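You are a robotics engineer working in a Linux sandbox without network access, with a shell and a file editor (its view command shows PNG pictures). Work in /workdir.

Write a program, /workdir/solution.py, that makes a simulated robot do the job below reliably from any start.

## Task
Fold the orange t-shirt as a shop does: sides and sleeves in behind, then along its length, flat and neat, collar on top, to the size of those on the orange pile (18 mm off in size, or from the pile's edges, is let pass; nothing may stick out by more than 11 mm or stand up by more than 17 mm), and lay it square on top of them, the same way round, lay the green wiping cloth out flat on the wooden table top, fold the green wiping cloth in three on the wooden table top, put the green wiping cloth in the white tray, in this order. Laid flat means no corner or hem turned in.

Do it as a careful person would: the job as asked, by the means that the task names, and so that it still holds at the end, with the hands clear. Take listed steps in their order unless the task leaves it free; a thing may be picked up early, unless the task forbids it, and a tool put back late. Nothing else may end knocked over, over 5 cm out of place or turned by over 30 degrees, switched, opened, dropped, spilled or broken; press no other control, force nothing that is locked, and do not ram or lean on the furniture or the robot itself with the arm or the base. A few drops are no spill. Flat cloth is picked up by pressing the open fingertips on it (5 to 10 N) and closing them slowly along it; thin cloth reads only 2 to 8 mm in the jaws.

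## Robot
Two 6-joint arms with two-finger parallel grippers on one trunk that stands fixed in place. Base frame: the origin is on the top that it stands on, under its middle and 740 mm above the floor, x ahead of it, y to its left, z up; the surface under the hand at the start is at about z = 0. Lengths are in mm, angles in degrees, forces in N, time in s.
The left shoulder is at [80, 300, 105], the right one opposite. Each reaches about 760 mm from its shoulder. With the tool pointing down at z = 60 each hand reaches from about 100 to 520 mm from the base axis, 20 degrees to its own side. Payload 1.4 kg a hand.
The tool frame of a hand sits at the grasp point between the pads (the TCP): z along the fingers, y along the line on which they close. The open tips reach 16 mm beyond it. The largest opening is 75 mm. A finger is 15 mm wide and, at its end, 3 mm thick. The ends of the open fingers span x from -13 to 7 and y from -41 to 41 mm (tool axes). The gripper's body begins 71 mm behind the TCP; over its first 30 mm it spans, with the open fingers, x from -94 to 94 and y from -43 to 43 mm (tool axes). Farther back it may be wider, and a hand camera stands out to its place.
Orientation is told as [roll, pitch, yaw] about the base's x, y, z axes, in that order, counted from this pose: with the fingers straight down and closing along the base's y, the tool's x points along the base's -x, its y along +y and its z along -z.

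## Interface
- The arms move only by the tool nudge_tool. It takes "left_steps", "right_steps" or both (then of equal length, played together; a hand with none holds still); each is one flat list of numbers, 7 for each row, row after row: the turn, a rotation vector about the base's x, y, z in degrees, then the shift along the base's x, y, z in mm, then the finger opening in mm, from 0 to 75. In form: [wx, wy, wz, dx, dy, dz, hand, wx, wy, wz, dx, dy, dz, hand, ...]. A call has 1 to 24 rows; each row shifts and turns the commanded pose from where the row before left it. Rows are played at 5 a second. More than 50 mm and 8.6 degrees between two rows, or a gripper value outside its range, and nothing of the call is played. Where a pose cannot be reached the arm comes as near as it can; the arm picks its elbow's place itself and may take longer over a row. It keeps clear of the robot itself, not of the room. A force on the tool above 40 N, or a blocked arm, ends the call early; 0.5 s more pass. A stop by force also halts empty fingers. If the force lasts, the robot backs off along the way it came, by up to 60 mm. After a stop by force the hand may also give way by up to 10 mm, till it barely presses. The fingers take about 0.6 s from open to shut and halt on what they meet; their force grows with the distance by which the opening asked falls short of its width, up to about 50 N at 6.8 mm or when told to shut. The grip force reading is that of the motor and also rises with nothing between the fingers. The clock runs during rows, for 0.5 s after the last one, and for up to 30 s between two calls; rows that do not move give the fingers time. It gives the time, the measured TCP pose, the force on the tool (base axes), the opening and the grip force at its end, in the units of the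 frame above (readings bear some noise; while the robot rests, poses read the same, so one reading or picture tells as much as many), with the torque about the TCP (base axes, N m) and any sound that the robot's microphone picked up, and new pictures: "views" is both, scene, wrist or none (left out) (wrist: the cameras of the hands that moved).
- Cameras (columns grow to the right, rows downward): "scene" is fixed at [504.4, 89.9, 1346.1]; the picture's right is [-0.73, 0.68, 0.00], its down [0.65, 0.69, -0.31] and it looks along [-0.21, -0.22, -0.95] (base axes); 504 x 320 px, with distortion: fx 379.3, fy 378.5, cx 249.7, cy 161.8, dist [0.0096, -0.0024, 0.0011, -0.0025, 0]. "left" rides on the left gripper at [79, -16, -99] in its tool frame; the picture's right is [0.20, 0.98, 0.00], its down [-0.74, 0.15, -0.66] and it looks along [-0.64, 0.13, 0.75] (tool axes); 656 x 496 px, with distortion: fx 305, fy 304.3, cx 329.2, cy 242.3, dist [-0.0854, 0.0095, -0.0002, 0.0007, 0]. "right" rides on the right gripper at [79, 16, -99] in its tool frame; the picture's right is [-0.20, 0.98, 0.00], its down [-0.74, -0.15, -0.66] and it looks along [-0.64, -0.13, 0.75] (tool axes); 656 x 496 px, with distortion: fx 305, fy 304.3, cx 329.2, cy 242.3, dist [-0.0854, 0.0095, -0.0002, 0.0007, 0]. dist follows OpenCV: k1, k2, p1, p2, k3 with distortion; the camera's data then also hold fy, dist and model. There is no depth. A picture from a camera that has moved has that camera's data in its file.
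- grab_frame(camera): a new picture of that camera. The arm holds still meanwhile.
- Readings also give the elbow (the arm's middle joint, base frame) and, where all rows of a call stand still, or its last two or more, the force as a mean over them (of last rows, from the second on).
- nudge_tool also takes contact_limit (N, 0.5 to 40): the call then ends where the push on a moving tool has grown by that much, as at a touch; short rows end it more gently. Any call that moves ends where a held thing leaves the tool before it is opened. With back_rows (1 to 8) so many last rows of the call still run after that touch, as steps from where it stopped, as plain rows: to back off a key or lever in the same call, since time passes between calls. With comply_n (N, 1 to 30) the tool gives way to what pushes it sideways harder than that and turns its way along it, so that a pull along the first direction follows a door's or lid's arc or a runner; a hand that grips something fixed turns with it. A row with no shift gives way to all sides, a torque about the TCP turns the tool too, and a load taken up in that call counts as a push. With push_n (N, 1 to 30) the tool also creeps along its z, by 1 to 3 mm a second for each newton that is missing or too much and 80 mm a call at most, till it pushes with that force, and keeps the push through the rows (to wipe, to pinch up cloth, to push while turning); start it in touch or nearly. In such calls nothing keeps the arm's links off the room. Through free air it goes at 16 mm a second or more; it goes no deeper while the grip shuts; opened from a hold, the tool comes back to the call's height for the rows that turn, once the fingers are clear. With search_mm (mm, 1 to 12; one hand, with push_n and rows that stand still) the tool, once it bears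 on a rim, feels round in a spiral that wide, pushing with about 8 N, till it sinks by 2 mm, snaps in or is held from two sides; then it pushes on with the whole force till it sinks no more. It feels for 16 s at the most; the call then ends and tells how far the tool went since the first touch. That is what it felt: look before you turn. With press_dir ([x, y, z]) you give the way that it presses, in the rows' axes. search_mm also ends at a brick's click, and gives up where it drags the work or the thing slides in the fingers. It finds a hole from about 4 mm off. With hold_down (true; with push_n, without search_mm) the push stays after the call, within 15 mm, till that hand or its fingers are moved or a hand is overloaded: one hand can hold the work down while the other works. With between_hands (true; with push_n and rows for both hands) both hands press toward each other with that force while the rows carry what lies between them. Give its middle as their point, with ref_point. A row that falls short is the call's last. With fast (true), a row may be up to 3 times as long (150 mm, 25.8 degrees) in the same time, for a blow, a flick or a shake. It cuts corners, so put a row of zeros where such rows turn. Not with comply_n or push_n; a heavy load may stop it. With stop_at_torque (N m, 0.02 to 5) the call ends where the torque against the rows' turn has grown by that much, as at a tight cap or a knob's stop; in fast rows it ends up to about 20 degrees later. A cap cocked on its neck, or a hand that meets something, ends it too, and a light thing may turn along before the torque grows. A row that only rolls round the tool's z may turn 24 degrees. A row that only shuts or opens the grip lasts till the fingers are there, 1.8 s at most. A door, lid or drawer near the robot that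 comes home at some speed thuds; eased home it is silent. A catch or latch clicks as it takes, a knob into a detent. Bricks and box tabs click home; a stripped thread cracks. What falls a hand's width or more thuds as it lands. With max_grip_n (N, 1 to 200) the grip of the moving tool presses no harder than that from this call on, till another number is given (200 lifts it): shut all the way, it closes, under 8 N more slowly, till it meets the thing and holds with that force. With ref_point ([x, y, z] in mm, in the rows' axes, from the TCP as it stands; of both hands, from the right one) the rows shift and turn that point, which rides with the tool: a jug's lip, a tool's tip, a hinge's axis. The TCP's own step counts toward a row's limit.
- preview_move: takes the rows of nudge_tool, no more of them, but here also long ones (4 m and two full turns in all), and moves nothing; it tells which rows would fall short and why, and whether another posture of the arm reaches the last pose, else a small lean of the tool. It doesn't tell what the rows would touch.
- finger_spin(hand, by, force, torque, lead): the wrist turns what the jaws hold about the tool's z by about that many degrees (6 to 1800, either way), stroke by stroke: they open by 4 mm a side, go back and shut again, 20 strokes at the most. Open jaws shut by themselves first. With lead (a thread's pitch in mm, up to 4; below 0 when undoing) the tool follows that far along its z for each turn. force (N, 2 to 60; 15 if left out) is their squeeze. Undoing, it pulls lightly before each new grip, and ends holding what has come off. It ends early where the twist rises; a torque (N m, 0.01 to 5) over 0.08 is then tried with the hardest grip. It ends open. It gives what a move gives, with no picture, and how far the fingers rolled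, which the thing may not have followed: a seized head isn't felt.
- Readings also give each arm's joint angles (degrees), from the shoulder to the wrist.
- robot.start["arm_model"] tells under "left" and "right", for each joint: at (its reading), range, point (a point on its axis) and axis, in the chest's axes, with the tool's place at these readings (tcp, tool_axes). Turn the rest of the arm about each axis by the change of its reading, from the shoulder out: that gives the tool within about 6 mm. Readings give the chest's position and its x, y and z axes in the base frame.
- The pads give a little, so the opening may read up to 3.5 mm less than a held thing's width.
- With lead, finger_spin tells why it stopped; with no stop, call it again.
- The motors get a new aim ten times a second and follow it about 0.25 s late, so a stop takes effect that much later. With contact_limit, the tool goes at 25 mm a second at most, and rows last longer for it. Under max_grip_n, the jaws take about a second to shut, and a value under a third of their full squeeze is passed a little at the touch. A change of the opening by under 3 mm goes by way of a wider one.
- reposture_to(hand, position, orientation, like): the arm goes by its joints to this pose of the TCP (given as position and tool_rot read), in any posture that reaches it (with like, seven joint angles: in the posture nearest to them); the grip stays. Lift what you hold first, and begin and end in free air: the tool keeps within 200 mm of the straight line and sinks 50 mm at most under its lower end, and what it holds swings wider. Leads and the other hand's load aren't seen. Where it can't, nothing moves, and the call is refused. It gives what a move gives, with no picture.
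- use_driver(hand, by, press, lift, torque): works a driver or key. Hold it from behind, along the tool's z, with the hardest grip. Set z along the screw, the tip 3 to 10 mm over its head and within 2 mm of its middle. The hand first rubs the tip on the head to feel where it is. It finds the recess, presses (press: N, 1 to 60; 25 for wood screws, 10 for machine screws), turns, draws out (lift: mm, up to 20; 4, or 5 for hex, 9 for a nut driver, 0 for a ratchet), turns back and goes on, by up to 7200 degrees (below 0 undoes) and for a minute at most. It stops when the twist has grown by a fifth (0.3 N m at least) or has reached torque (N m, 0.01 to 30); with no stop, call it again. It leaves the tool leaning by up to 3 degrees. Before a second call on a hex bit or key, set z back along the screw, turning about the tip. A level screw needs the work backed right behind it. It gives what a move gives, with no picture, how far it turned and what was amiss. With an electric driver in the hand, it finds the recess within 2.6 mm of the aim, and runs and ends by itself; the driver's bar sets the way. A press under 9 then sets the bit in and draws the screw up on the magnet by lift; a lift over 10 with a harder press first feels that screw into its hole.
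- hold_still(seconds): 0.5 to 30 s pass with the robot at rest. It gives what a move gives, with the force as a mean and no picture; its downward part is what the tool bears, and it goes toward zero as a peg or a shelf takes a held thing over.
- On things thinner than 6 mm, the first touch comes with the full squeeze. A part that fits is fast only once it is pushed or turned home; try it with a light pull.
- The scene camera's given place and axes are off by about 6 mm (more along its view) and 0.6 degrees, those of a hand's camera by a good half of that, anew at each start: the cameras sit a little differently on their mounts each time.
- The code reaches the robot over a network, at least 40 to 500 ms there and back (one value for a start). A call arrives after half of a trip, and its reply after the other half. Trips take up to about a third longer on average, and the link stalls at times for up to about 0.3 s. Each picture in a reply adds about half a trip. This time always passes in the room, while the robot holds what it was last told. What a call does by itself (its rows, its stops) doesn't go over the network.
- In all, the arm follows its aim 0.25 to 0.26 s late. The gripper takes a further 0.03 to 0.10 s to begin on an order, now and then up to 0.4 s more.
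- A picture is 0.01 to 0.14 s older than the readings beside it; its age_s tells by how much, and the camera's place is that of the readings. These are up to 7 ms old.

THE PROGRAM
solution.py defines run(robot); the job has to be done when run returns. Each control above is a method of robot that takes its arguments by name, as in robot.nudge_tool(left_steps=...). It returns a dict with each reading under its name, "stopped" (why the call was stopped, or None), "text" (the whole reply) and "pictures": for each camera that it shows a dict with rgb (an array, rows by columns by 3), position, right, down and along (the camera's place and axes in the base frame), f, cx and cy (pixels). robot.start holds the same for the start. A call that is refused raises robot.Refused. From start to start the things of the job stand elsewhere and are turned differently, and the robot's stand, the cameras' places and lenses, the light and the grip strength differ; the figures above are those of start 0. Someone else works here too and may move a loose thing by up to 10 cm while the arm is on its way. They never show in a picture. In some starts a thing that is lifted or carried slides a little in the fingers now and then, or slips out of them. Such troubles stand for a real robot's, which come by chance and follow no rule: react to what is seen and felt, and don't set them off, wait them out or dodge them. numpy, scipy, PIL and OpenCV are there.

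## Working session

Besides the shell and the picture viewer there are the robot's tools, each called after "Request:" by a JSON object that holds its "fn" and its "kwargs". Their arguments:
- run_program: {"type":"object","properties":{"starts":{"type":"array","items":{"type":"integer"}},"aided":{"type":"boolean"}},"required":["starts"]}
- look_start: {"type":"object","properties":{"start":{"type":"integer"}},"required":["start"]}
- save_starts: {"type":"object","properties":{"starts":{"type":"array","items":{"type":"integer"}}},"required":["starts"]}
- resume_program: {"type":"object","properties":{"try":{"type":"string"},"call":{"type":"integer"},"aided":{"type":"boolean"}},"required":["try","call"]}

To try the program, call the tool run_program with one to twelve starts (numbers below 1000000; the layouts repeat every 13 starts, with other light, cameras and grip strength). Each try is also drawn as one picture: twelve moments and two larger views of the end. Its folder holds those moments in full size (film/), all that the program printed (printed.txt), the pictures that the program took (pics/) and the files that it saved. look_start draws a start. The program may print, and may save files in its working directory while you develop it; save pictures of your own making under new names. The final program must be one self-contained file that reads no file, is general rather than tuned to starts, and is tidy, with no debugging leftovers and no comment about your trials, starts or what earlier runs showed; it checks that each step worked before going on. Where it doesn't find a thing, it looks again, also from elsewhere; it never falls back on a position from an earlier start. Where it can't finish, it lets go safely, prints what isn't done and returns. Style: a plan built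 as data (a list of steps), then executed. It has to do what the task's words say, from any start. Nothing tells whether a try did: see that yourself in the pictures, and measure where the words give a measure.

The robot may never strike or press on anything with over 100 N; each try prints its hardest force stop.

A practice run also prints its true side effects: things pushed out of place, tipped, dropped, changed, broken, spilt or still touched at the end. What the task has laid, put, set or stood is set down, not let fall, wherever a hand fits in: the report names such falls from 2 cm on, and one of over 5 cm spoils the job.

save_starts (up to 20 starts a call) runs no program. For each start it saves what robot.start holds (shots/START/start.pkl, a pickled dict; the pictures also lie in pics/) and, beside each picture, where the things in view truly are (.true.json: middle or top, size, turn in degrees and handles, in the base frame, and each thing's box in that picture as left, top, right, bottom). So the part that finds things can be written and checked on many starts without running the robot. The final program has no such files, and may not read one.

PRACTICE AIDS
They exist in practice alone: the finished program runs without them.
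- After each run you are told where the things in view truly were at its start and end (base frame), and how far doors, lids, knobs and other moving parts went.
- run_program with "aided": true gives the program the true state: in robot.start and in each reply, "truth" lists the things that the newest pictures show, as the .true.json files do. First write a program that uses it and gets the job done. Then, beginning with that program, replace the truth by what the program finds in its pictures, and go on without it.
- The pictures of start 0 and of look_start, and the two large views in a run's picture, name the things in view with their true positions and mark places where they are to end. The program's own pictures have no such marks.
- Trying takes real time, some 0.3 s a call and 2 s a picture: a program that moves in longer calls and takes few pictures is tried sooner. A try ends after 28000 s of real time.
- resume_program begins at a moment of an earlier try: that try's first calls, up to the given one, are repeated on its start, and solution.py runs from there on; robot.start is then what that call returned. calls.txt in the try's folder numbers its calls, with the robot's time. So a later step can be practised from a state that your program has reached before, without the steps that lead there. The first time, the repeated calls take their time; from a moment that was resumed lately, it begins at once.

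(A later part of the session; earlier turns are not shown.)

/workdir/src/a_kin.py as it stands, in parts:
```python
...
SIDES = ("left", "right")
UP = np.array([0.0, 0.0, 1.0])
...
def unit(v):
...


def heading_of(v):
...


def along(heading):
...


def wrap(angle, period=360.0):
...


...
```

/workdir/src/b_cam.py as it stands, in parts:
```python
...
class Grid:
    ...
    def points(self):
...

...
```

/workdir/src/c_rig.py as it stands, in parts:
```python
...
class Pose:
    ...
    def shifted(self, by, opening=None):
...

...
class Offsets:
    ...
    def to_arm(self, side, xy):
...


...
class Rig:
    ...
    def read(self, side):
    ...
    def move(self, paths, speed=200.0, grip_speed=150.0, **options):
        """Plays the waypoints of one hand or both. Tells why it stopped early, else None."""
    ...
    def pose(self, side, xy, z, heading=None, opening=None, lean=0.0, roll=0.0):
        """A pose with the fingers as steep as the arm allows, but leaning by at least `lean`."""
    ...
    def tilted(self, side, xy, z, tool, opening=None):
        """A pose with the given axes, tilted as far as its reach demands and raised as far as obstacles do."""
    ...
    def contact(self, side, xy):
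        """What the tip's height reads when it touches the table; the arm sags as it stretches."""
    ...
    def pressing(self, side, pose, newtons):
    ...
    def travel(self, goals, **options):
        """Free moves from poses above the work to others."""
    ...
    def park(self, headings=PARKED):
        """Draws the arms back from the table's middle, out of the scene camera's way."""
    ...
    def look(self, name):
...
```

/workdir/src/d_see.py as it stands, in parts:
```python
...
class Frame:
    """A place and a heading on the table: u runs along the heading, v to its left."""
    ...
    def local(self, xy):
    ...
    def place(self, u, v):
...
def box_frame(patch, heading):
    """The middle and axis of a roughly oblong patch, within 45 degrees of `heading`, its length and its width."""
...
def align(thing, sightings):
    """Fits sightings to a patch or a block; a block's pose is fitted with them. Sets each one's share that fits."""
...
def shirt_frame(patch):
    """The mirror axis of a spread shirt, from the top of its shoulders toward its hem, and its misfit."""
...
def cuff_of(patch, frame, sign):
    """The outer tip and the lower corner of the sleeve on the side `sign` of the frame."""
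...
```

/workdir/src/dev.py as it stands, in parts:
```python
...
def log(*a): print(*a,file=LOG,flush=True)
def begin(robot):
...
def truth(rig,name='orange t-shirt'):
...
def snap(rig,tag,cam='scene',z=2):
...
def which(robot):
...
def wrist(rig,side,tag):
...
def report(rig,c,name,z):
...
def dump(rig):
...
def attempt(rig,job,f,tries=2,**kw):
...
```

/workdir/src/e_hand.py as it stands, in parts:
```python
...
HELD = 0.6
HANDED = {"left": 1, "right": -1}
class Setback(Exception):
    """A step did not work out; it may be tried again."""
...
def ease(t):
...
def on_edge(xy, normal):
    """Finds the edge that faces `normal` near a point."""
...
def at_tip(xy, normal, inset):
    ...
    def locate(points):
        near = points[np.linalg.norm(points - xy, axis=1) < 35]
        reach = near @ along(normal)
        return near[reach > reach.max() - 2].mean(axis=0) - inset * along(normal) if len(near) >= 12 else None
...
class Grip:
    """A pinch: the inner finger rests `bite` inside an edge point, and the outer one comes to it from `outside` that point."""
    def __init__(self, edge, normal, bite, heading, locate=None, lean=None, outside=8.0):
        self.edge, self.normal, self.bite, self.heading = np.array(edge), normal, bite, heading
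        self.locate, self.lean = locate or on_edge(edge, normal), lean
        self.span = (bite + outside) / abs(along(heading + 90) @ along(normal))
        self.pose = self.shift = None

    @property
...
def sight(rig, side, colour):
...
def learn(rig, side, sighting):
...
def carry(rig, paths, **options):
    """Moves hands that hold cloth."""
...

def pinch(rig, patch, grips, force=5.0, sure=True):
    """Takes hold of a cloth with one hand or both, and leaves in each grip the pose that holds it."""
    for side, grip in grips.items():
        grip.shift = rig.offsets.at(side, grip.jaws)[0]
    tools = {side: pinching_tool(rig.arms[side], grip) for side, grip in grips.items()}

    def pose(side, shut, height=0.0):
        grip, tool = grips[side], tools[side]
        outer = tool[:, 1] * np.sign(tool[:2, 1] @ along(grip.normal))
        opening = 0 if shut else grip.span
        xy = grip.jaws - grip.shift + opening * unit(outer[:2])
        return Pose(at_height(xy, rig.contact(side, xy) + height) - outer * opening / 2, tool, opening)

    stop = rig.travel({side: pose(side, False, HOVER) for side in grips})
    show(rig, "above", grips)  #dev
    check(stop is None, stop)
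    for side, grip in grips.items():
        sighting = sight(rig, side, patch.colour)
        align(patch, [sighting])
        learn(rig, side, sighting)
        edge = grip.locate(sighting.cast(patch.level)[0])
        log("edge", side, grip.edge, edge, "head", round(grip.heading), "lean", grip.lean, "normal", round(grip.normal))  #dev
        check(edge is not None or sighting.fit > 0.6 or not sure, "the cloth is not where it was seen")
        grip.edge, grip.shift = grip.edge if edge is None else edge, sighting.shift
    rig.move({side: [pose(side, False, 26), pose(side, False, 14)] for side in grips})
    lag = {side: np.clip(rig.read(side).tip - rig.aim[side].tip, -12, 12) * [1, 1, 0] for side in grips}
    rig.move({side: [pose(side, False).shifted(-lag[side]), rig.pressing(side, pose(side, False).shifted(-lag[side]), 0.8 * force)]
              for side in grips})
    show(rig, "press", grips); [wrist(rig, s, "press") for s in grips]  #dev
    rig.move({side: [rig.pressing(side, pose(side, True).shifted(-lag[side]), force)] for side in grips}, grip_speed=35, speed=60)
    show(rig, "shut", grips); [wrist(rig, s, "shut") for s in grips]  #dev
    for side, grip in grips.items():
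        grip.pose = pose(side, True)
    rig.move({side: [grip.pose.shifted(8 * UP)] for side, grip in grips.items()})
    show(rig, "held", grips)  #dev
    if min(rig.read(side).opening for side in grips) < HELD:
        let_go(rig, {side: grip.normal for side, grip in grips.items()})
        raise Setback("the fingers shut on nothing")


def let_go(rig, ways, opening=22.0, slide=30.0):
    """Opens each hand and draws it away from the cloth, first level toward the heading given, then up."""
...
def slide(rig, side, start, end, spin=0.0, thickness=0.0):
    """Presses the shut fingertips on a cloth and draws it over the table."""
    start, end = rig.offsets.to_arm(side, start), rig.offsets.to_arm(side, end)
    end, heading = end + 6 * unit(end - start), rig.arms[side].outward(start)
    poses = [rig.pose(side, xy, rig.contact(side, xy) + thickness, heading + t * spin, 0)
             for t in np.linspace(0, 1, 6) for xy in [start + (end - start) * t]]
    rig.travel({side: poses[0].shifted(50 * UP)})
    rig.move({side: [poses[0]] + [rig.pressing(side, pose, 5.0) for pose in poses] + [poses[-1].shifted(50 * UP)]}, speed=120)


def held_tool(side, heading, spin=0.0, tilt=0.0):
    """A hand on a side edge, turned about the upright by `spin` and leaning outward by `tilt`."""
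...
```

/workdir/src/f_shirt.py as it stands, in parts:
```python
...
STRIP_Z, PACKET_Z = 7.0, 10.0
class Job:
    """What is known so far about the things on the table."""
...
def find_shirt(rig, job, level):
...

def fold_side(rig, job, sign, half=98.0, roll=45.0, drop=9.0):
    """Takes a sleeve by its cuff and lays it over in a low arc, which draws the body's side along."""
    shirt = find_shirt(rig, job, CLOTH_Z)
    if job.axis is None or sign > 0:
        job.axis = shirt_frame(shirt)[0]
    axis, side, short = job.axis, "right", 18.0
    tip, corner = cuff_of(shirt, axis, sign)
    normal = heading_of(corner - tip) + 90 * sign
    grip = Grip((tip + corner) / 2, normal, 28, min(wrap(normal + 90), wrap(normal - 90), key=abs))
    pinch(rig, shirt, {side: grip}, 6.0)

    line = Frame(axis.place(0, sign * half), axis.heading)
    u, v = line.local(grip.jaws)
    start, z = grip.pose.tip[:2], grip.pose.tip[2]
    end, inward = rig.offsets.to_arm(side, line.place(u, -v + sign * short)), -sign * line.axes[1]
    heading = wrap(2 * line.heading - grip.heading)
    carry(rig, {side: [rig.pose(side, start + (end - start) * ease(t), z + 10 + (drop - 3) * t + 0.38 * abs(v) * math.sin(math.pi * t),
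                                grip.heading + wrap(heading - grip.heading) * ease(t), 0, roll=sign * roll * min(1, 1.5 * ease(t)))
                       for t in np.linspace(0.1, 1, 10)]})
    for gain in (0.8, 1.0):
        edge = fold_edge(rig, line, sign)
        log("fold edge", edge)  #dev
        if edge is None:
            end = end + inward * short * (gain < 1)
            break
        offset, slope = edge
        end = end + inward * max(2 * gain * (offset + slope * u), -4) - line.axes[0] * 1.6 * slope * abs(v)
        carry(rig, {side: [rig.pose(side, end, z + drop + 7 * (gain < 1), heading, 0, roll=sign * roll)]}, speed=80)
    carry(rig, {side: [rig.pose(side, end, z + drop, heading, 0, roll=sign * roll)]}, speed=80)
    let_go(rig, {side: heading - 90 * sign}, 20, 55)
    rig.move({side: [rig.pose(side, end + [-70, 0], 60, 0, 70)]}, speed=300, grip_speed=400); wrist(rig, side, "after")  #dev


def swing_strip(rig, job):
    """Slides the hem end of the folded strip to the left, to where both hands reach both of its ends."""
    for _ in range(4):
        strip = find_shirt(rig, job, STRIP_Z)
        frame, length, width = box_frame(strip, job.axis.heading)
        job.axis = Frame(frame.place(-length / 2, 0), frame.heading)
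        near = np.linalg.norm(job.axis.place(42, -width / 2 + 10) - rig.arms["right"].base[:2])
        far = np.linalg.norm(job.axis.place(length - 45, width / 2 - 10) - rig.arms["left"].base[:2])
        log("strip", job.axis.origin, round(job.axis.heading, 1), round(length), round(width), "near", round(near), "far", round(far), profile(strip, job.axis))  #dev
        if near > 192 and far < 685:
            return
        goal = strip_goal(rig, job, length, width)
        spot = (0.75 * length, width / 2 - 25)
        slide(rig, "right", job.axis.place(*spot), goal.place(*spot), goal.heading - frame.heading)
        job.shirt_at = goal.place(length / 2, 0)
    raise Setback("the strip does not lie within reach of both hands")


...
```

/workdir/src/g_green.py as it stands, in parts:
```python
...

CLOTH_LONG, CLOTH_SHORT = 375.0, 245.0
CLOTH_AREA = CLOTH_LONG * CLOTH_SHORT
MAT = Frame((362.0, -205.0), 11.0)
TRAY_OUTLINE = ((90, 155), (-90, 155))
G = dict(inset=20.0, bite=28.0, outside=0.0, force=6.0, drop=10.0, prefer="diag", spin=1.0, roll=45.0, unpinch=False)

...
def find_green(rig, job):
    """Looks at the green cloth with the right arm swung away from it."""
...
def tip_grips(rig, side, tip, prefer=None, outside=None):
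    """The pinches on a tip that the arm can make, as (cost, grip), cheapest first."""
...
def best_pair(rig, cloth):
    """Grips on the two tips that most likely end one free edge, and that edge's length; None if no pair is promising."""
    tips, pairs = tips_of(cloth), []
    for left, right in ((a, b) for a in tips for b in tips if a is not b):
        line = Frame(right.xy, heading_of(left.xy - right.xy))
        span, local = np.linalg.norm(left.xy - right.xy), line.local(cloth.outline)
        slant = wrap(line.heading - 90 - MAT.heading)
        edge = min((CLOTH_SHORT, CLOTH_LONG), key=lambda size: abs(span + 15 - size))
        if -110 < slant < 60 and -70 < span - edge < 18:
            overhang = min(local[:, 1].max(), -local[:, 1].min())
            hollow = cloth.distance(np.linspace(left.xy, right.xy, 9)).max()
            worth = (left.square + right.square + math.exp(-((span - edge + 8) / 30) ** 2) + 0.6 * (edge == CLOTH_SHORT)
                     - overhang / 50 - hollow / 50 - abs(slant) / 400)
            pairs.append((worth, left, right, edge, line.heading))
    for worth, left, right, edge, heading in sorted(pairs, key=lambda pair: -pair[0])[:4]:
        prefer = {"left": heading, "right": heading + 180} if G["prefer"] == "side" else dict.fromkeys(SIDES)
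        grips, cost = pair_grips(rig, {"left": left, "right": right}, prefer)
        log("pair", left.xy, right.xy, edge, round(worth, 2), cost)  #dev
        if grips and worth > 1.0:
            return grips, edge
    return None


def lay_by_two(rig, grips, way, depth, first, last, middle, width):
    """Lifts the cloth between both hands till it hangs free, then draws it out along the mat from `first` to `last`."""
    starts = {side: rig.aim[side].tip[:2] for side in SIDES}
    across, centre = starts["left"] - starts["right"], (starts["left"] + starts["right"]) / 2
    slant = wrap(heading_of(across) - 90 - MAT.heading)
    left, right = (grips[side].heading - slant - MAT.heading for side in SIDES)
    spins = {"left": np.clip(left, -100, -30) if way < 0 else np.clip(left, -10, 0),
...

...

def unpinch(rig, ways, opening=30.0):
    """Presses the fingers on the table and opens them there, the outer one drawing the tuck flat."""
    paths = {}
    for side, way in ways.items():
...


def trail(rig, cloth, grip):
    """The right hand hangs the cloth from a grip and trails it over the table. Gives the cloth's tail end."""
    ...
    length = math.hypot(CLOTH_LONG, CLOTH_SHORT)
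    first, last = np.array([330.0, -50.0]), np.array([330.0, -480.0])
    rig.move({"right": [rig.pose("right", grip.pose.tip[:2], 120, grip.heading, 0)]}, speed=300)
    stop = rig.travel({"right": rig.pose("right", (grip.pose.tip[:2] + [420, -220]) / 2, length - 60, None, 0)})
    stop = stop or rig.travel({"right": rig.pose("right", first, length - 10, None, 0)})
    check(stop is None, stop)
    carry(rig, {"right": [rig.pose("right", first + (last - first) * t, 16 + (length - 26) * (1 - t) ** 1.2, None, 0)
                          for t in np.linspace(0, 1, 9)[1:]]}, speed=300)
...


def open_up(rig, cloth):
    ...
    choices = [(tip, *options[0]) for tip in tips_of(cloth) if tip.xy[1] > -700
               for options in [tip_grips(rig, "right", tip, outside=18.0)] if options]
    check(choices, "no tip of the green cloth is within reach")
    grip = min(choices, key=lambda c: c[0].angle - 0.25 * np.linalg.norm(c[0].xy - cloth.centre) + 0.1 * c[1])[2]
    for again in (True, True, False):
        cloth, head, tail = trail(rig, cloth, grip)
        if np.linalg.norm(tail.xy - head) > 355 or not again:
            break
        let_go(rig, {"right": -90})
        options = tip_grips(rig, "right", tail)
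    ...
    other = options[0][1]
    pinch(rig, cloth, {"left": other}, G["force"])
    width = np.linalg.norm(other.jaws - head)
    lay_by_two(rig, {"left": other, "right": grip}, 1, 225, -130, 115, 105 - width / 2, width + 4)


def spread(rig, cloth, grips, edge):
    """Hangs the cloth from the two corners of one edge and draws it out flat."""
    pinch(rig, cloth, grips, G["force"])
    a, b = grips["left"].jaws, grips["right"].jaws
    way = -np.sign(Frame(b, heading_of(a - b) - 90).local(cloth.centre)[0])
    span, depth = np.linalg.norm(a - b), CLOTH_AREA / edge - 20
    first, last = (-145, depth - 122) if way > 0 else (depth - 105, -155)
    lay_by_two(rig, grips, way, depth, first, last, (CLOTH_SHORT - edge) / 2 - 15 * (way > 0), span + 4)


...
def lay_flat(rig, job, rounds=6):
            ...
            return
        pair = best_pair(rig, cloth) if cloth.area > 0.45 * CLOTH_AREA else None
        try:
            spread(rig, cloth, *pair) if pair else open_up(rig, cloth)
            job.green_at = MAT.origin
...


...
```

View /workdir/v/a.png

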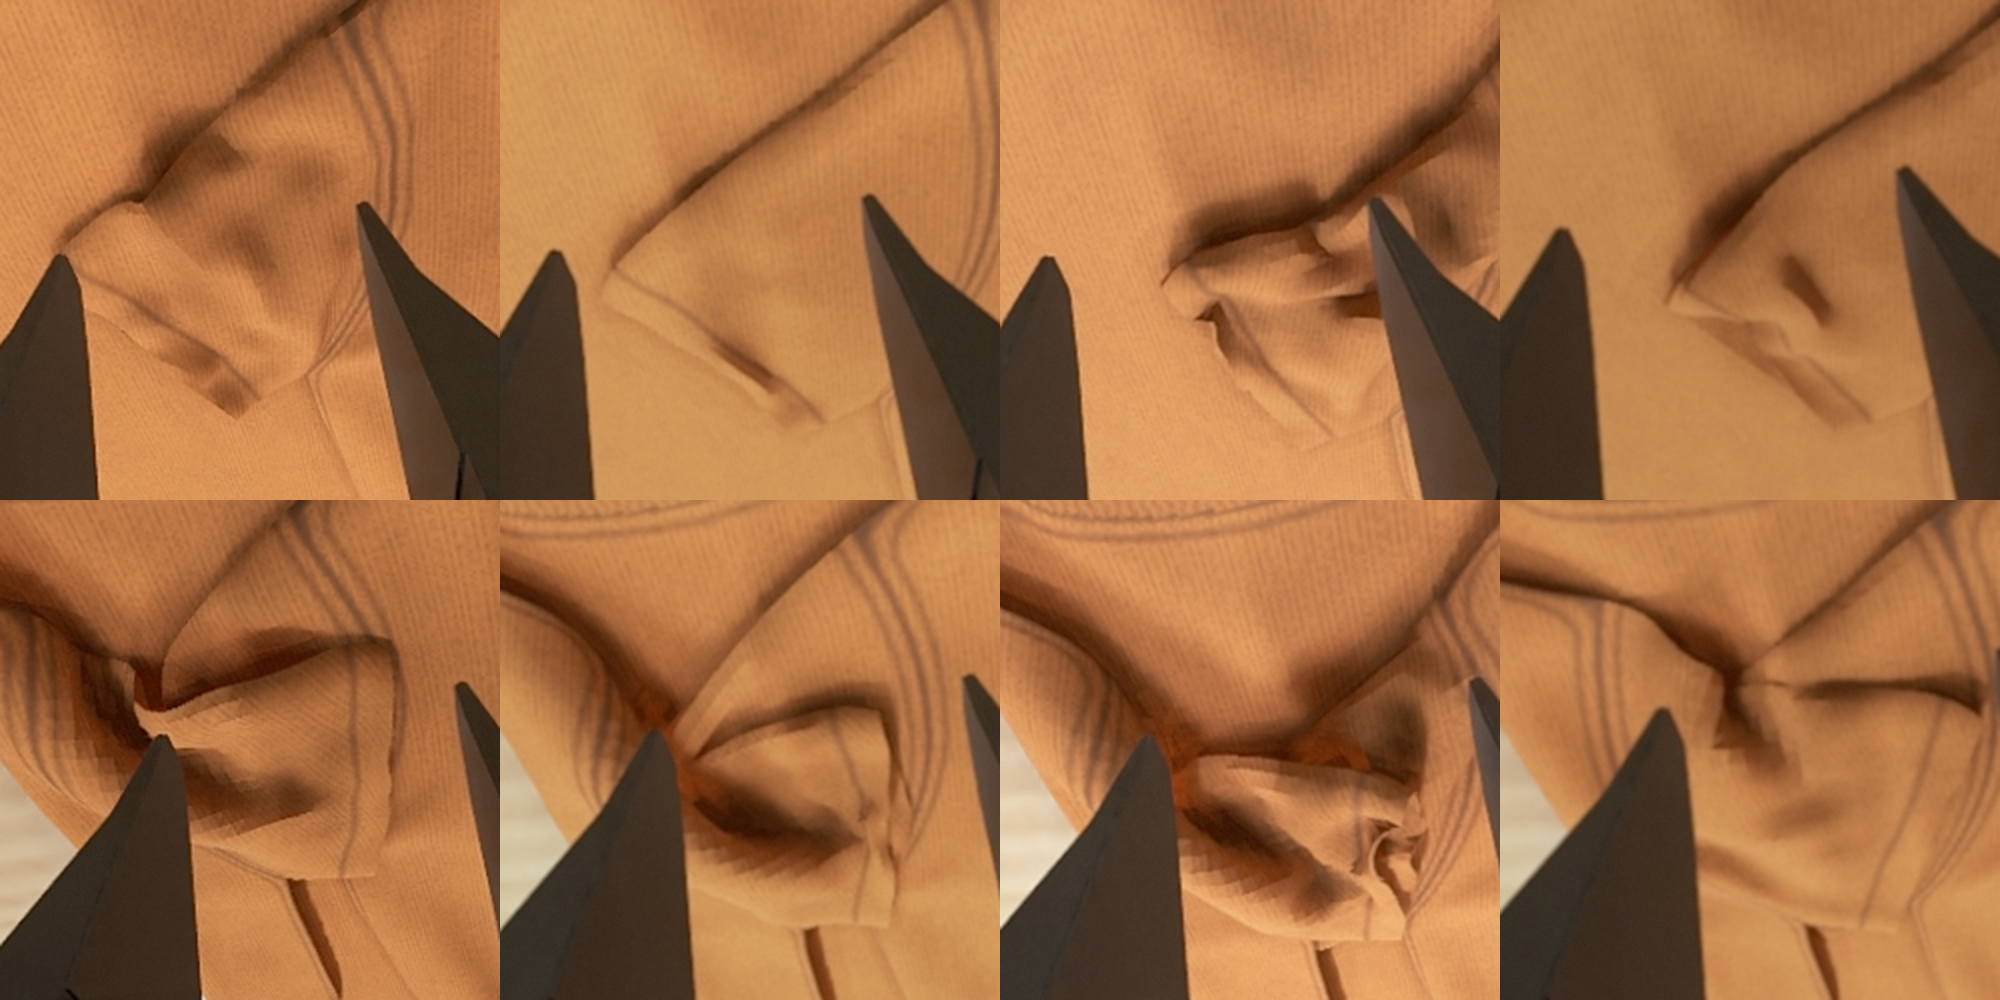

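```bash
cd /workdir; cp -r src old/src_014; python - <<'E'
import re
p='src/e_hand.py'; s=open(p).read()
s=s.replace('''def pinch(rig, patch, grips, force=5.0, sure=True):
    """Takes hold of a cloth with one hand or both, and leaves in each grip the pose that holds it."""
''','''def pinch(rig, patch, grips, force=5.0, sure=True):
    """Takes hold of a cloth with one hand or both; a hand that shuts on nothing tries again with a larger bite."""
    for _ in range(3):
        close_on(rig, patch, grips, force, sure)
        grips = {side: grip for side, grip in grips.items() if rig.read(side).opening < HELD}
        if not grips:
            return
        log("MISS", list(grips))  #dev
        let_go(rig, {side: grip.normal for side, grip in grips.items()}, 22, 8)
        for grip in grips.values():
            grip.bite += 5
    raise Setback("the fingers shut on nothing")


def close_on(rig, patch, grips, force, sure):
    """Looks at each grip's place from close by, presses and shuts the fingers there, and leaves that pose in the grip."""
''')
s=s.replace('''    if min(rig.read(side).opening for side in grips) < HELD:
        let_go(rig, {side: grip.normal for side, grip in grips.items()})
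        raise Setback("the fingers shut on nothing")
''','')
s=s.replace('''        self.locate, self.lean = locate or on_edge(edge, normal), lean
        self.span = (bite + outside) / abs(along(heading + 90) @ along(normal))
        self.pose = self.shift = None
''','''        self.locate, self.lean, self.outside = locate or on_edge(edge, normal), lean, outside
        self.pose = self.shift = None

    @property
    def span(self):
        return min((self.bite + self.outside) / abs(along(self.heading + 90) @ along(self.normal)), 74)
''')
s=s.replace('''        align(patch, [sighting])
        learn(rig, side, sighting)
        edge''','''        align(patch, [sighting])
        if sure:
            learn(rig, side, sighting)
        edge''')
s=s.replace('near = points[np.linalg.norm(points - xy, axis=1) < 35]','near = points[np.linalg.norm(points - xy, axis=1) < 42]')
s=s.replace("end, heading = end + 6 * unit(end - start)","end, heading = end + 11 * unit(end - start)")
open(p,'w').write(s)

p='src/f_shirt.py'; s=open(p).read()
s=s.replace("def fold_side(rig, job, sign, half=98.0, roll=45.0, drop=9.0):","def fold_side(rig, job, sign, half=98.0, roll=45.0, drop=9.0, twist=0.0, bite=28, share=0.5, stroke=None):")
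s=s.replace("grip = Grip((tip + corner) / 2, normal, 28, min(wrap(normal + 90), wrap(normal - 90), key=abs))","grip = Grip(tip + share * (corner - tip), normal, bite, min(wrap(normal + 90), wrap(normal - 90), key=abs), outside=12)")
s=s.replace("heading = wrap(2 * line.heading - grip.heading)\n","heading = wrap(2 * line.heading - grip.heading + sign * twist)\n")
s=s.replace('''wrist(rig, side, "after")  #dev
''','''wrist(rig, side, "after"); log("TOP", truth(rig) and truth(rig)["top_z"])  #dev
    if stroke:
        height, back, opening = stroke
        way = along(2 * line.heading - normal)
        spots = [(end - back * way, 55), (end - back * way, height), (end + 30 * way, height), (end + 40 * way, 55)]
        rig.move({side: [rig.pose(side, xy, z + rig.contact(side, xy), heading_of(way), opening) for xy, z in spots[:1]]}, speed=300, grip_speed=400)
        rig.move({side: [rig.pose(side, xy, z + rig.contact(side, xy), heading_of(way), opening) for xy, z in spots[1:]]}, speed=120)
        rig.move({side: [rig.pose(side, end + [-70, 0], 60, 0, 70)]}, speed=300, grip_speed=400); wrist(rig, side, "after"); log("TOP stroked", truth(rig) and truth(rig)["top_z"])  #dev
''')
s=s.replace("if near > 192 and far < 685:","if near > 192 - 3 * attempt and far < 685:").replace('''    for _ in range(4):
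        strip = find_shirt''','''    for attempt in range(4):
        strip = find_shirt''')
s+='''

def pat(rig, job):
    packet = find_shirt(rig, job, PACKET_Z)
    frame, length, width = box_frame(packet, job.axis.heading)
    side, path = "right", []
    for u in (-70, -25, 20):
        xy = rig.offsets.to_arm(side, frame.place(u, 0))
        low = rig.pose(side, xy, 14 + rig.contact(side, xy), frame.heading, 60)
        path += [low.shifted(45 * UP), low, rig.pressing(side, low, 8), low, low.shifted(45 * UP)]
    rig.travel({side: path[0]})
    rig.move({side: path[1:]}, speed=200)
'''
open(p,'w').write(s)

p='src/g_green.py'; s=open(p).read()
s=s.replace("outside=0.0, force=6.0","outside=24.0, force=7.0")
a=s.index("def lay_by_two"); b=s.index("def unpinch")
s=s[:a]+'''def lay_by_two(rig, grips, way):
    """Lifts the cloth between both hands, draws it taut, and lays it out along the mat toward its far end (way +1) or near end."""
    starts = {side: rig.aim[side].tip[:2] for side in SIDES}
    across, centre = starts["left"] - starts["right"], (starts["left"] + starts["right"]) / 2
    slant, width = wrap(heading_of(across) - 90 - MAT.heading), np.linalg.norm(across)
    left, right = (grips[side].heading - slant - MAT.heading for side in SIDES)
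    spins = {"left": np.clip(left, -100, -30) if way < 0 else np.clip(left, -10, 0),
             "right": np.clip(right, 50, 85) if grips["right"].heading > 10 else np.clip(right, -75, -60) if way < 0 else -30}

    def poses(centre, z, width, share=1.0):
        frame = Frame(centre, MAT.heading + slant * (1 - share))
        return {side: rig.tilted(side, frame.place(0, sign * width / 2), z,
                                 held_tool(side, frame.heading, (grips[side].heading - slant - MAT.heading) * (1 - share)
                                           + spins[side] * share, 10 * share), 0)
                for side, sign in HANDED.items()}

    def follow(rows, speed):
        carry(rig, {side: [row[side] for row in rows] for side in SIDES}, speed=speed)

    def course(width):
        """How far the cloth hangs down from hands that far apart, and where they begin and end to lay it."""
        depth = float(np.interp(width, (235, 275), (CLOTH_LONG - 15, CLOTH_SHORT - 15)))
        ends = (-155, depth - 112) if way > 0 else (depth - 100, -160)
        return depth, *(rig.offsets.to_arm("right", MAT.place(u, min(-15 * (way > 0), 100 - width / 2))) for u in ends)

    depth, first, last = course(width)
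    follow([poses(centre + (first - centre) * ease(t), 25 + depth * min(1, 1.4 * t) ** 0.8, width, ease(t))
            for t in np.linspace(0, 1, 9)[1:]], 300)
    for _ in range(10):
        width += 14
        follow([poses(course(width)[1], depth + 25, width)], 150)
        reached = np.linalg.norm(rig.read("left").tip - rig.read("right").tip)
        log("taut", round(width), round(reached))  #dev
        if width - reached > 20 or reached > 390:
            break
    width = reached + 8
    depth, first, last = course(width)
    snap(rig, "hang"); [wrist(rig, s, "hang") for s in SIDES]  #dev
    floor = G["drop"] + rig.contact("left", last)
    follow([poses(first + (last - first) * t, floor + (depth + 12 - floor) * (1 - t), width) for t in np.linspace(0, 1, 11)], 240)
    [wrist(rig, s, "laid") for s in SIDES]  #dev
    ways = {side: MAT.heading + 90 - way * (90 - 45 * sign) for side, sign in HANDED.items()}
    if G["unpinch"]:
        return unpinch(rig, ways)
    let_go(rig, ways)


'''+s[b:]
s=s.replace("first, last = np.array([330.0, -50.0]), np.array([330.0, -480.0])","first, last = np.array([310.0, 20.0]), np.array([330.0, -490.0])")
s=s.replace("16 + (length - 26) * (1 - t) ** 1.2","16 + (length - 36) * (1 - t) ** 1.1").replace('rig.pose("right", first, length - 10, None, 0)','rig.pose("right", first, length - 20, None, 0)')
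s=s.replace("tip_grips(rig, \"right\", tip, outside=18.0)","tip_grips(rig, \"right\", tip)")
s=s.replace('''    for again in (True, True, False):
        cloth, head, tail = trail(rig, cloth, grip)
        if np.linalg.norm(tail.xy - head) > 355 or not again:
            break
''','''    for enough in (378, 350, 0):
        cloth, head, tail = trail(rig, cloth, grip)
        if np.linalg.norm(tail.xy - head) > enough:
            break
''')
s=s.replace('''    pinch(rig, cloth, {"left": other}, G["force"])
    width = np.linalg.norm(other.jaws - head)
    lay_by_two(rig, {"left": other, "right": grip}, 1, 225, -130, 115, 105 - width / 2, width + 4)
''','''    pinch(rig, cloth, {"left": other}, G["force"], sure=False)
    lay_by_two(rig, {"left": other, "right": grip}, 1)
''')
s=s.replace('''    pinch(rig, cloth, grips, G["force"])
    a, b = grips["left"].jaws, grips["right"].jaws
    way = -np.sign(Frame(b, heading_of(a - b) - 90).local(cloth.centre)[0])
    span, depth = np.linalg.norm(a - b), CLOTH_AREA / edge - 20
    first, last = (-145, depth - 122) if way > 0 else (depth - 105, -155)
    lay_by_two(rig, grips, way, depth, first, last, (CLOTH_SHORT - edge) / 2 - 15 * (way > 0), span + 4)
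''','''    pinch(rig, cloth, grips, G["force"], sure=cloth.area > 0.8 * CLOTH_AREA)
    a, b = grips["left"].jaws, grips["right"].jaws
    lay_by_two(rig, grips, -np.sign(Frame(b, heading_of(a - b) - 90).local(cloth.centre)[0]))
''')
s=s.replace("def spread(rig, cloth, grips, edge):","def spread(rig, cloth, grips):").replace("            return grips, edge\n","            return grips\n").replace("spread(rig, cloth, *pair) if pair","spread(rig, cloth, pair) if pair")
s=s.replace("CLOTH_LONG, CLOTH_SHORT = 375.0, 245.0","CLOTH_LONG, CLOTH_SHORT = 378.0, 247.0")
s=s.replace("cloth.area > 0.45 * CLOTH_AREA else None","cloth.area > 0.42 * CLOTH_AREA else None")
open(p,'w').write(s)

p='src/dev.py'; s=open(p).read()
s+='''
def prelearn(rig,job):
    shirt=find_shirt(rig,job,3); ax=shirt_frame(shirt)[0]
    rig.travel({s:rig.pose(s,cuff_of(shirt,ax,g)[1]+[-30,-30*g],48,0,60) for s,g in HANDED.items()})
    for s in SIDES:
        v=sight(rig,s,'orange'); align(shirt,[v]); learn(rig,s,v)
    rig.park({'left':0})
'''
open(p,'w').write(s)
E
cat > src/e10.py <<'E'
def run(robot):
    rig=begin(robot); n=which(robot); job=Job()
    V={1:(dict(stroke=(18,70,40)),dict(),None,dict()),
       2:(dict(twist=14,stroke=(13,70,40)),dict(),None,dict(bite=28,back=26,spins=(0,-70))),
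       3:(dict(twist=-14,stroke=(18,110,40)),dict(),None,dict(bite=22,back=18,skew=-15,spins=(10,-45))),
       5:(dict(bite=22,stroke=(13,50,0)),dict(final=376),True,dict(mode='fold',bite=30,back=24,spins=(-50,-62),tilts=(0,0),ways=(90,-130))),
       10:(dict(roll=20,stroke=(22,90,50)),dict(final=376),True,dict(mode='fold',bite=26,back=24,spins=(-40,-70),tilts=(0,0),ways=(90,-90))),
       7:(dict(share=.35,stroke=(9,60,40)),dict(final=376),True,dict(mode='one',bite=32,spins=(-55,-62),tilts=(0,0),ways=(0,0)))}
    W={0:dict(),4:dict(inset=14,bite=26,outside=20,force=9),6:dict(prefer='side',spin=.5),8:dict(prefer='side',drop=20,force=9,inset=16,outside=20),
       9:dict(unpinch=True,roll=25),11:dict(inset=14,bite=26,outside=20,drop=20,spin=.5)}
    if n in V:
        a,c,d,e=V[n]
        for f,kw in [(fold_side,dict(sign=1,drop=15,**{k:v for k,v in a.items() if k!='stroke'})),(fold_side,dict(sign=-1,drop=22,**a)),(swing_strip,{}),(fold_length,{}),(turn_round,c),(pat,{})]+[(draw_near,dict(goal=(350 if n==7 else 385,0)))]*bool(d)+[(stack,e)]:
            if not attempt(rig,job,f,**kw): break
        rig.park(); report(rig,rig.look('scene'),'orange t-shirt',50)
    else:
        G.update(W[n]); prelearn(rig,job); dump(rig); rig.obstacles[job.pile]=68; attempt(rig,job,lay_flat,1,rounds=6)
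        if find_green(rig,job).area>.8*CLOTH_AREA:
            for f,kw in ((fold_third,dict(way=-1)),(fold_third,dict(way=1)),(into_tray,{})):
                if not attempt(rig,job,f,**kw): break
            rig.park({'left':-60,'right':-85}); report(rig,rig.look('scene'),'green wiping cloth',10)
E
cat tools/build.sh; tools/build.sh a_kin.py b_cam.py c_rig.py d_see.py e_hand.py f_shirt.py g_green.py dev.py e10.py; cat tools/mock.py
```

```text
#!/bin/bash
# usage: build.sh files...  (concatenates src parts into solution.py)
cd /workdir/src; cat "$@" > ../solution.py; python3 -m py_compile ../solution.py && echo built; rm -rf ../__pycache__; date
built
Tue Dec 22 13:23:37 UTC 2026
"""kinematic mock: python3 tools/mock.py START ; cloth states are scripted by step name"""
import sys,os,pickle,json,numpy as np,cv2,time
os.makedirs('/tmp/mock',exist_ok=True); os.chdir('/tmp/mock'); os.system('rm -f /tmp/mock/*')
S={}; exec(open('/workdir/solution.py').read(),S); globals().update({k:v for k,v in S.items() if not k.startswith('__')})
n=int(sys.argv[1]); start=pickle.load(open(f'/workdir/shots/{n}/start.pkl','rb')); TT=json.load(open(f'/workdir/shots/{n}/pics/000_scene.true.json'))['things']
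T={t['name']:t for t in sorted(TT,key=lambda t:t.get('centre',[0,0,0])[2])}
HALF=np.array([(3,0),(0,30),(-11,60),(1,82),(11,113),(37,170),(88,257),(106,278),(203,222),(197,184),(484,182)],float)
mir=lambda h:np.vstack([h,h[::-1]*[1,-1]]); put=lambda F,p:F.origin+np.array(p,float)@F.axes
neck=np.array(T['orange t-shirt']['neck'][:2]); F0=Frame(neck,0)
STRIP=np.array([(3,0),(-11,60),(8,100),(484,102)],float); box=lambda a,b:[(-a/2,-b/2),(-a/2,b/2),(a/2,b/2),(a/2,-b/2)]
P=T['folded orange t-shirt']; PF=Frame(P['centre'][:2],P['yaw']-90); W=T['white tray']; WF=Frame(W['centre'][:2],W['yaw'])
gc=np.array(T['green wiping cloth']['centre'][:2])
class World:
    shirt=put(F0,mir(HALF)); green=gc+np.array([(-125,10),(-40,70),(50,60),(85,-35),(20,-105),(-35,-65)]); F=F0; gz=3; sz=3; k=0
w=World()
def render(cam):
    c=Camera(cam); im=np.zeros(c.rgb.shape,np.uint8); im[:]=(170,140,100)
    def poly(p,z,col,z0=None):
        p=np.vstack([np.linspace(a,b,12) for a,b in zip(p,np.roll(p,-1,0))])
        q=c.project(np.column_stack([p,np.full(len(p),z)]))
        if z0 is not None: q=np.vstack([q,c.project(np.column_stack([p,np.full(len(p),z0)]))])
        q=q[q[:,0]>-5000]
        if len(q)>2:
            q=(q*16).astype(np.int32); cv2.fillPoly(im,[cv2.convexHull(q) if z0 is not None else q],col,shift=4)
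    poly(put(WF,box(310,180)),25,(190,188,182),0); poly(put(PF,mir(np.array(PILE_OUTLINE,float))),33,(180,90,35),6)
    if w.shirt is not None: poly(w.shirt,w.sz,(200,112,58))
    poly(w.green,w.gz,(50,110,75)); return dict(cam,rgb=cv2.GaussianBlur(im,(0,0),.7))
class Robot:
    class Refused(Exception): pass
    def __init__(s):
        s.start=start; s.r={k:v for k,v in start.items() if k!='pictures'}; s.r['stopped']=None; s.r['text']=''
        s.arm={d:Arm(d,start) for d in SIDES}; s.tcp={d:np.array(start[d+'_position']) for d in SIDES}; s.w={d:75 for d in SIDES}
        s.R={d:Rotation.from_euler('xyz',start[d+'_tool_rot'],degrees=True).as_matrix()@FINGERS_DOWN for d in SIDES}; s.worst={}
    def out(s):
        for d in SIDES:
            tcp=s.tcp[d].copy(); tcp[2]+=max(0,2-(tcp+s.R[d]@TIP)[2])
            s.r[d+'_position']=tcp; s.r[d+'_tool_rot']=Rotation.from_matrix(s.R[d]@FINGERS_DOWN).as_euler('xyz',degrees=True); s.r[d+'_grip_width']=max(s.w[d],2.5)
        return dict(s.r)
    def nudge_tool(s,left_steps=None,right_steps=None,fast=False,**kw):
        st={d:np.reshape(v,(-1,7)) for d,v in (('left',left_steps),('right',right_steps)) if v}; N=len(next(iter(st.values()))); assert N<=24; msg={}
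        was=getattr(s,'pin',False)
        for k in range(N):
            for d,t in st.items():
                r=t[k]; f=3 if fast else 1; assert np.linalg.norm(r[:3])<=8.6*f and np.linalg.norm(r[3:6])<=50*f,(d,k,r)
                s.tcp[d]=s.tcp[d]+r[3:6]; s.R[d]=Rotation.from_rotvec(r[:3],degrees=True).as_matrix()@s.R[d]; s.w[d]=r[6]
                p=Pose(s.tcp[d]+s.R[d]@TIP,s.R[d]); q,m=s.arm[d].solve(p.tip,p.tool)
                if m<.5 or abs(q[5])>118: msg['limit'+d]=(q.round(),round(m))
                if clearance(p)<12: msg['low'+d]=round(clearance(p))
                pts=p.tcp+HULL@p.tool.T; ins=(np.abs(PF.local(pts[:,:2]))<[125,110]).all(1)
                if ins.any() and pts[ins,2].min()<(72 if w.shirt is None else 45): msg['pile'+d]=round(pts[ins,2].min())
            if pts[:,1].max()>440: msg['wall']=round(pts[:,1].max())
            class G: arms=s.arm
            g=spatial.distance.cdist(*[Rig.skeleton(G,d,Pose(s.tcp[d]+s.R[d]@TIP,s.R[d])) for d in SIDES]).min()
            if g<125: msg['gap']=min(round(g),msg.get('gap',999))
        if msg: S['log']('   !!',msg)
        s.r['clock']+=N*.2+.7
        s.pin=any(v<1 for v in s.w.values()) and (was or (step[0] not in('swing_strip','draw_near') and any(s.w[d]<1 and s.tcp[d][2]<25 for d in SIDES)))
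        if s.pin: s.held={d:s.tcp[d].copy() for d in SIDES}; script(s,'hold')
        elif was: script(s,'free')
        if step[0] in('swing_strip','draw_near') and N>8 and not fast: script(s,'free')
        return s.out()
    def reposture_to(s,**kw): return s.out()
    def grab_frame(s,camera):
        cam=dict(start['pictures'][camera]); r=s.out()
        if camera in SIDES:
            g=1 if camera=='right' else -1; R=s.R[camera]
            cam['position']=r[camera+'_position']+R@[79,16*g,-99]; cam['right']=R@[-0.2028*g,0.9792,0]; cam['down']=R@[-0.7390,-0.1531*g,-0.6561]; cam['along']=R@[-0.6425,-0.1331*g,0.7547]
        r['pictures']={camera:render(cam)}; return r
step=['']
for name in ('fold_side','swing_strip','fold_length','turn_round','draw_near','stack','open_up','spread','dump','fold_third','into_tray'):
    def wrapf(f):
        def g(*a,**k): step[0]=f.__name__; step[1:]=[a,k]; S['log']('>>',f.__name__); return f(*a,**k)
        g.__name__=f.__name__; return g
    if name in S: S[name]=wrapf(S[name])
def script(r,ev):
    st=step[0]; job=step[1][1] if len(step)>1 and len(step[1])>1 else None
    if st=='fold_side' and ev=='hold' and r.tcp['right'][2]>25:
        w.shirt=put(F0,np.vstack([STRIP,(HALF if step[2].get('sign',1)>0 else STRIP)[::-1]*[1,-1]]))
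    if st=='open_up' and ev=='hold' and r.w['left']>1 and r.tcp['right'][1]<-440 and r.tcp['right'][0]>300 and r.tcp['right'][2]<40:
        w.green=np.array([(330,-490),(270,-290),(320,-150 if w.k==0 else -80),(390,-270)]); w.k+=1
    if ev!='free' or (st=='swing_strip' and r.w['right']>1): return
    if st=='swing_strip' and not hasattr(w,'sw'):
        w.sw=1; G=S['strip_goal'](step[1][0],job,495,203); w.F=Frame(G.place(11,0),G.heading); w.k=0; w.shirt=put(w.F,mir(STRIP)); w.sz=9
    if st=='fold_length': w.shirt=put(Frame(w.F.place(365,0),w.F.heading),box(244,212)); w.sz=13
    if st=='turn_round': w.shirt=put(Frame((462,min(-172,P['centre'][1]-297)),step[2].get('final',384)-7),box(244,212))
    if st=='draw_near': w.shirt=put(Frame((385,min(-190,P['centre'][1]-310)),9),box(244,212))
    if st=='dump': w.shirt=None
    if st=='stack': w.shirt=put(PF,box(244,212)); w.sz=54
    if st=='open_up' and r.tcp['left'][1]<100: w.green=put(MAT,[(130,150),(130,-298),(-75,-164),(-16,-74),(-75,16)])
    if st=='spread':
        w.m=getattr(w,'m',0)+1
        w.green=put(MAT,[(-175,-122),(-175,70),(-130,122),(200,122),(200,-122)]) if w.m==1 else put(Frame(MAT.place(65,-15),12),box(375,245))
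    if st=='fold_third':
        w.j=getattr(w,'j',0)+1; w.green=put(Frame(MAT.place(62,0),12),box(252,245)) if w.j==1 else put(Frame(MAT.place(0,0),12),box(128,245))
    if st=='into_tray': w.green=put(WF,box(245,128))
r=Robot(); t=time.process_time(); S['run'](r); print('clock',r.r['clock'],'cpu',time.process_time()-t)
```

```bash
cd /workdir; for s in 2 7 0 9; do python tools/mock.py $s 2>&1 | tail -3; grep -c . /tmp/mock/log.txt; grep '!!\|SETBACK\|STEP' /tmp/mock/log.txt | cut -c1-150 | uniq -c | head -24; done
```

```text
clock 135.99999999999994 cpu 5.303938494
90
      1 STEP fold_side {'sign': 1, 'drop': 15, 'twist': 14} call 0
      1 STEP fold_side {'sign': -1, 'drop': 22, 'twist': 14, 'stroke': (13, 70, 40)} call 19
      1    !! {'lowright': -22}
      1    !! {'lowright': -31}
      2    !! {'lowright': -48}
      1    !! {'lowright': 4}
      1 STEP swing_strip {} call 42
      1 STEP fold_length {} call 48
      1    !! {'gap': 124}
      1 STEP turn_round {} call 66
      1 STEP pat {} call 80
      1 STEP stack {'bite': 28, 'back': 26, 'spins': (0, -70)} call 84
clock 145.79999999999993 cpu 5.300773801
88
      1 STEP fold_side {'sign': 1, 'drop': 15, 'share': 0.35} call 0
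      1 STEP fold_side {'sign': -1, 'drop': 22, 'share': 0.35, 'stroke': (9, 60, 40)} call 19
      1 STEP swing_strip {} call 42
      1 STEP fold_length {} call 48
      1    !! {'gap': 124}
      1 STEP turn_round {'final': 376} call 66
      1 STEP pat {} call 80
      1 STEP draw_near {'goal': (350, 0)} call 84
      1 STEP stack {'mode': 'one', 'bite': 32, 'spins': (-55, -62), 'tilts': (0, 0), 'ways': (0, 0)} call 88
      1    !! {'lowleft': -7}
      1    !! {'lowleft': -12}
      1    !! {'lowleft': 5}
clock 198.5 cpu 6.425433829999999
159
      1 STEP lay_flat {'rounds': 6} call 12
      1    !! {'lowleft': 10}
      1 STEP fold_third {'way': -1} call 125
      1    !! {'pileleft': 67}
      1 STEP fold_third {'way': 1} call 141
      1    !! {'lowleft': 11}
      1 STEP into_tray {} call 158
clock 203.99999999999994 cpu 7.20406578
164
      1 STEP lay_flat {'rounds': 6} call 12
      1    !! {'pileleft': 60}
      1    !! {'lowleft': -2}
      1    !! {'lowleft': -9}
      1    !! {'lowleft': 11}
      1 STEP fold_third {'way': -1} call 125
      1    !! {'pileleft': 69}
      1 STEP fold_third {'way': 1} call 141
      1    !! {'lowleft': 6}
      1    !! {'lowleft': 0}
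      1 STEP into_tray {} call 159
```

```bash
cd /workdir; python tools/mock.py 2 >/dev/null; sed -n 14,36p /tmp/mock/log.txt | cut -c1-150; python tools/mock.py 7 > /dev/null; tail -22 /tmp/mock/log.txt | cut -c1-150;  python tools/mock.py 9 > /dev/null; grep -B3 -A2 'lowleft' /tmp/mock/log.txt | cut -c1-150
```

```text
 16 carry    t=15.4 |r [ 355.5 -279.9   19.8] err[ 0.  0. -0.] rot[-0.  0. -0.] F[-0.5  0.2 -0.6] w2.5 
 17 free     t=17.5 |r [ 398.  -323.7   74.8] err[0. 0. 0.] rot[ 0.  0. -0.] F[-0.5  0.2 -0.6] w20.0 
TOP None
STEP fold_side {'sign': -1, 'drop': 22, 'twist': 14, 'stroke': (13, 70, 40)} call 19
>> fold_side
 22 above    t=23.8 |r [ 366.9 -492.6   46.4] err[0. 0. 0.] rot[-0. -0.  0.] F[-0.5  0.2 -0.6] w40.00000000000001 
reg right [ 366.9 -492.6   46.4] pred [0.2 1.5] [-0.4 -2.7 -0.6  0.2 -0.4  0.4] 1.0
edge right [ 371. -498.] [ 372.5 -500.6] head 30 lean None normal -60
 25 press    t=26.0 |r [ 366.9 -486.7    2. ] err[-0.   0.   8.1] rot[-0.  0.  0.] F[-0.5  0.2 -0.6] w40.00000000000001 
 27 shut     t=27.9 |r [ 356.5 -468.5    2. ] err[ 0.   0.  10.2] rot[-0. -0.  0.] F[-0.5  0.2 -0.6] w2.5 
 29 held     t=28.8 |r [ 359.1 -473.7   12. ] err[-0.  0.  0.] rot[-0.  0.  0.] F[-0.5  0.2 -0.6] w2.5 
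   !! {'lowright': -22}
 30 carry    t=32.9 |r [ 358.7 -236.    33. ] err[0. 0. 0.] rot[ 0. -0.  0.] F[-0.5  0.2 -0.6] w2.5 
fold edge (np.float64(2.31875687270532), np.float64(0.004546069973967443))
   !! {'lowright': -31}
 32 carry    t=33.8 |r [ 357.7 -231.2   33. ] err[0. 0. 0.] rot[ 0. -0.  0.] F[-0.5  0.2 -0.6] w2.5 
fold edge (np.float64(2.31875687270532), np.float64(0.004546069973967443))
   !! {'lowright': -48}
 34 carry    t=34.7 |r [ 356.8 -225.2   26. ] err[0. 0. 0.] rot[-0. -0.  0.] F[-0.5  0.2 -0.6] w2.5 
   !! {'lowright': -48}
 35 carry    t=35.6 |r [ 356.8 -225.2   26. ] err[0. 0. 0.] rot[ 0. -0.  0.] F[-0.5  0.2 -0.6] w2.5 
   !! {'lowright': 4}
 36 free     t=37.7 |r [ 399.  -181.1   81. ] err[0. 0. 0.] rot[-0. -0.  0.] F[-0.5  0.2 -0.6] w20.0 
>> draw_near
STEP stack {'mode': 'one', 'bite': 32, 'spins': (-55, -62), 'tilts': (0, 0), 'ways': (0, 0)} call 88
>> stack
packet [ 387.1 -191.4] 8.0 250 214
 92 survey   t=117.1 |l [669.9 267.6 120.2] err[0. 0. 0.] rot[-0.  0.  0.] F[ 0.1 -0.5  0.3] w70.0 |r [680.2 118.3 123.3] err[-0. -0.  0.] rot[ 0. -0.
block [569.6 188.8   4.3] []
reg left [669.9 267.6 120.2] pred [-1.1  1.9] [-2.4  3.  -2.6 -0.8  0.4 -0.4] 1.0
reg right [680.2 118.3 123.3] pred [0.1 1.8] [ 1.5  1.  -6.8 -0.2 -0.1  0.4] 1.0
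 97 above    t=122.4 |l [ 494.5 -163.3   51.3] err[0. 0. 0.] rot[-0.  0. -0.] F[ 0.1 -0.5  0.3] w48.83098355045824 
reg left [ 494.5 -163.3   51.3] pred [-2.1  0.7] [ 0.3  3.2 -1.7 -0.6  0.2 -1.5] 1.0
edge left [ 506.  -174.7] [ 508.5 -174.4] head -47 lean None normal 8
   !! {'lowleft': -7}
100 press    t=124.8 |l [ 477.3 -146.8    2. ] err[ 0.   0.  32.5] rot[-0.  0. -0.] F[ 0.1 -0.5  0.3] w48.83098355045824 
   !! {'lowleft': -12}
102 shut     t=126.9 |l [ 455.4 -157.4    2. ] err[ 0.   0.  42.5] rot[-0.  0. -0.] F[ 0.1 -0.5  0.3] w2.5 
   !! {'lowleft': 5}
104 held     t=128.0 |l [ 476.6 -182.    16.8] err[ 0.  0. -0.] rot[-0.  0. -0.] F[ 0.1 -0.5  0.3] w2.5 
jaws {'left': array([90.6, -0. ])} hang 216
105 carry    t=131.1 |l [ 348.4 -199.9  301.7] err[0. 0. 0.] rot[ 0.  0. -0.] F[ 0.1 -0.5  0.3] w2.5 
108 carry    t=133.8 |l [412.4 174.  301. ] err[0. 0. 0.] rot[-0.  0. -0.] F[ 0.1 -0.5  0.3] w2.5 
109 carry    t=137.9 |l [662.4 192.6  71.2] err[ 0.  0. -0.] rot[-0.  0. -0.] F[ 0.1 -0.5  0.3] w2.5 
112 free     t=140.0 |l [698.3 195.2 126.2] err[ 0.  0. -0.] rot[-0.  0. -0.] F[ 0.1 -0.5  0.3] w22.0 
edge left [522.6 -66.7] [525.  -63.9] head -8 lean 39.0 normal 82
reg right [ 554.1 -269.7   47. ] pred [ 2.6 -0.2] [ 2.   0.6 -2.6  0.9  0.3  1.5] 0.99
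edge right [ 560.2 -271.1] [ 563.6 -274.2] head 56 lean 9.0 normal -34
   !! {'lowleft': -2}
 98 press    t=108.7 |l [497.9 -53.8   2. ] err[ 0.  -0.  31.7] rot[-0.  0. -0.] F[-0.2  0.1  0.3] w52.00000000000001 |r [ 552.3 -273.2    2. ] err[ 0
   !! {'lowleft': -9}
101 shut     t=111.0 |l [489.7 -75.4   2. ] err[ 0.  0. 41.] rot[-0.  0. -0.] F[-0.2  0.1  0.3] w2.5 |r [ 528.1 -258.9    2. ] err[ 0.  -0.  19.9] rot
   !! {'lowleft': 11}
104 held     t=112.1 |l [515.2 -94.1  16. ] err[ 0. -0. -0.] rot[-0.  0. -0.] F[-0.2  0.1  0.3] w2.5 |r [ 538.5 -259.    13.8] err[ 0. -0. -0.] rot[-0
105 carry    t=115.6 |l [ 196.1 -166.8  388. ] err[ 0. -0.  0.] rot[-0.  0. -0.] F[-0.2  0.1  0.3] w2.5 |r [ 295.7 -339.3  465.2] err[ 0. -0. -0.] rot
--
edge left [513.9 -61.7] [508.9 -63.5] head -9 lean 36.0 normal 81
reg right [ 555.2 -276.2   48.5] pred [2.  0.4] [ 3.5  0.2 -2.4  0.7  0.3  0.4] 1.0
edge right [ 559.  -275.6] [ 556.5 -275.5] head 100 lean 0.0 normal 10
   !! {'lowleft': 6}
148 press    t=158.0 |l [484.7 -54.3   2. ] err[ 0.   0.  29.4] rot[-0.  0. -0.] F[-0.2  0.1  0.3] w52.00000000000001 |r [ 542.1 -273.     2. ] err[ 0
   !! {'lowleft': 0}
151 shut     t=160.3 |l [476.8 -76.1   2. ] err[ 0.   0.  38.1] rot[-0.  0. -0.] F[-0.2  0.1  0.3] w2.5 |r [ 513.7 -277.     2. ] err[-0.  -0.  19.9] 
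154 held     t=161.4 |l [500.7 -94.   15.8] err[ 0.  0. -0.] rot[-0.  0. -0.] F[-0.2  0.1  0.3] w2.5 |r [ 525.4 -280.7   13.6] err[ 0. -0. -0.] rot[ 0
```

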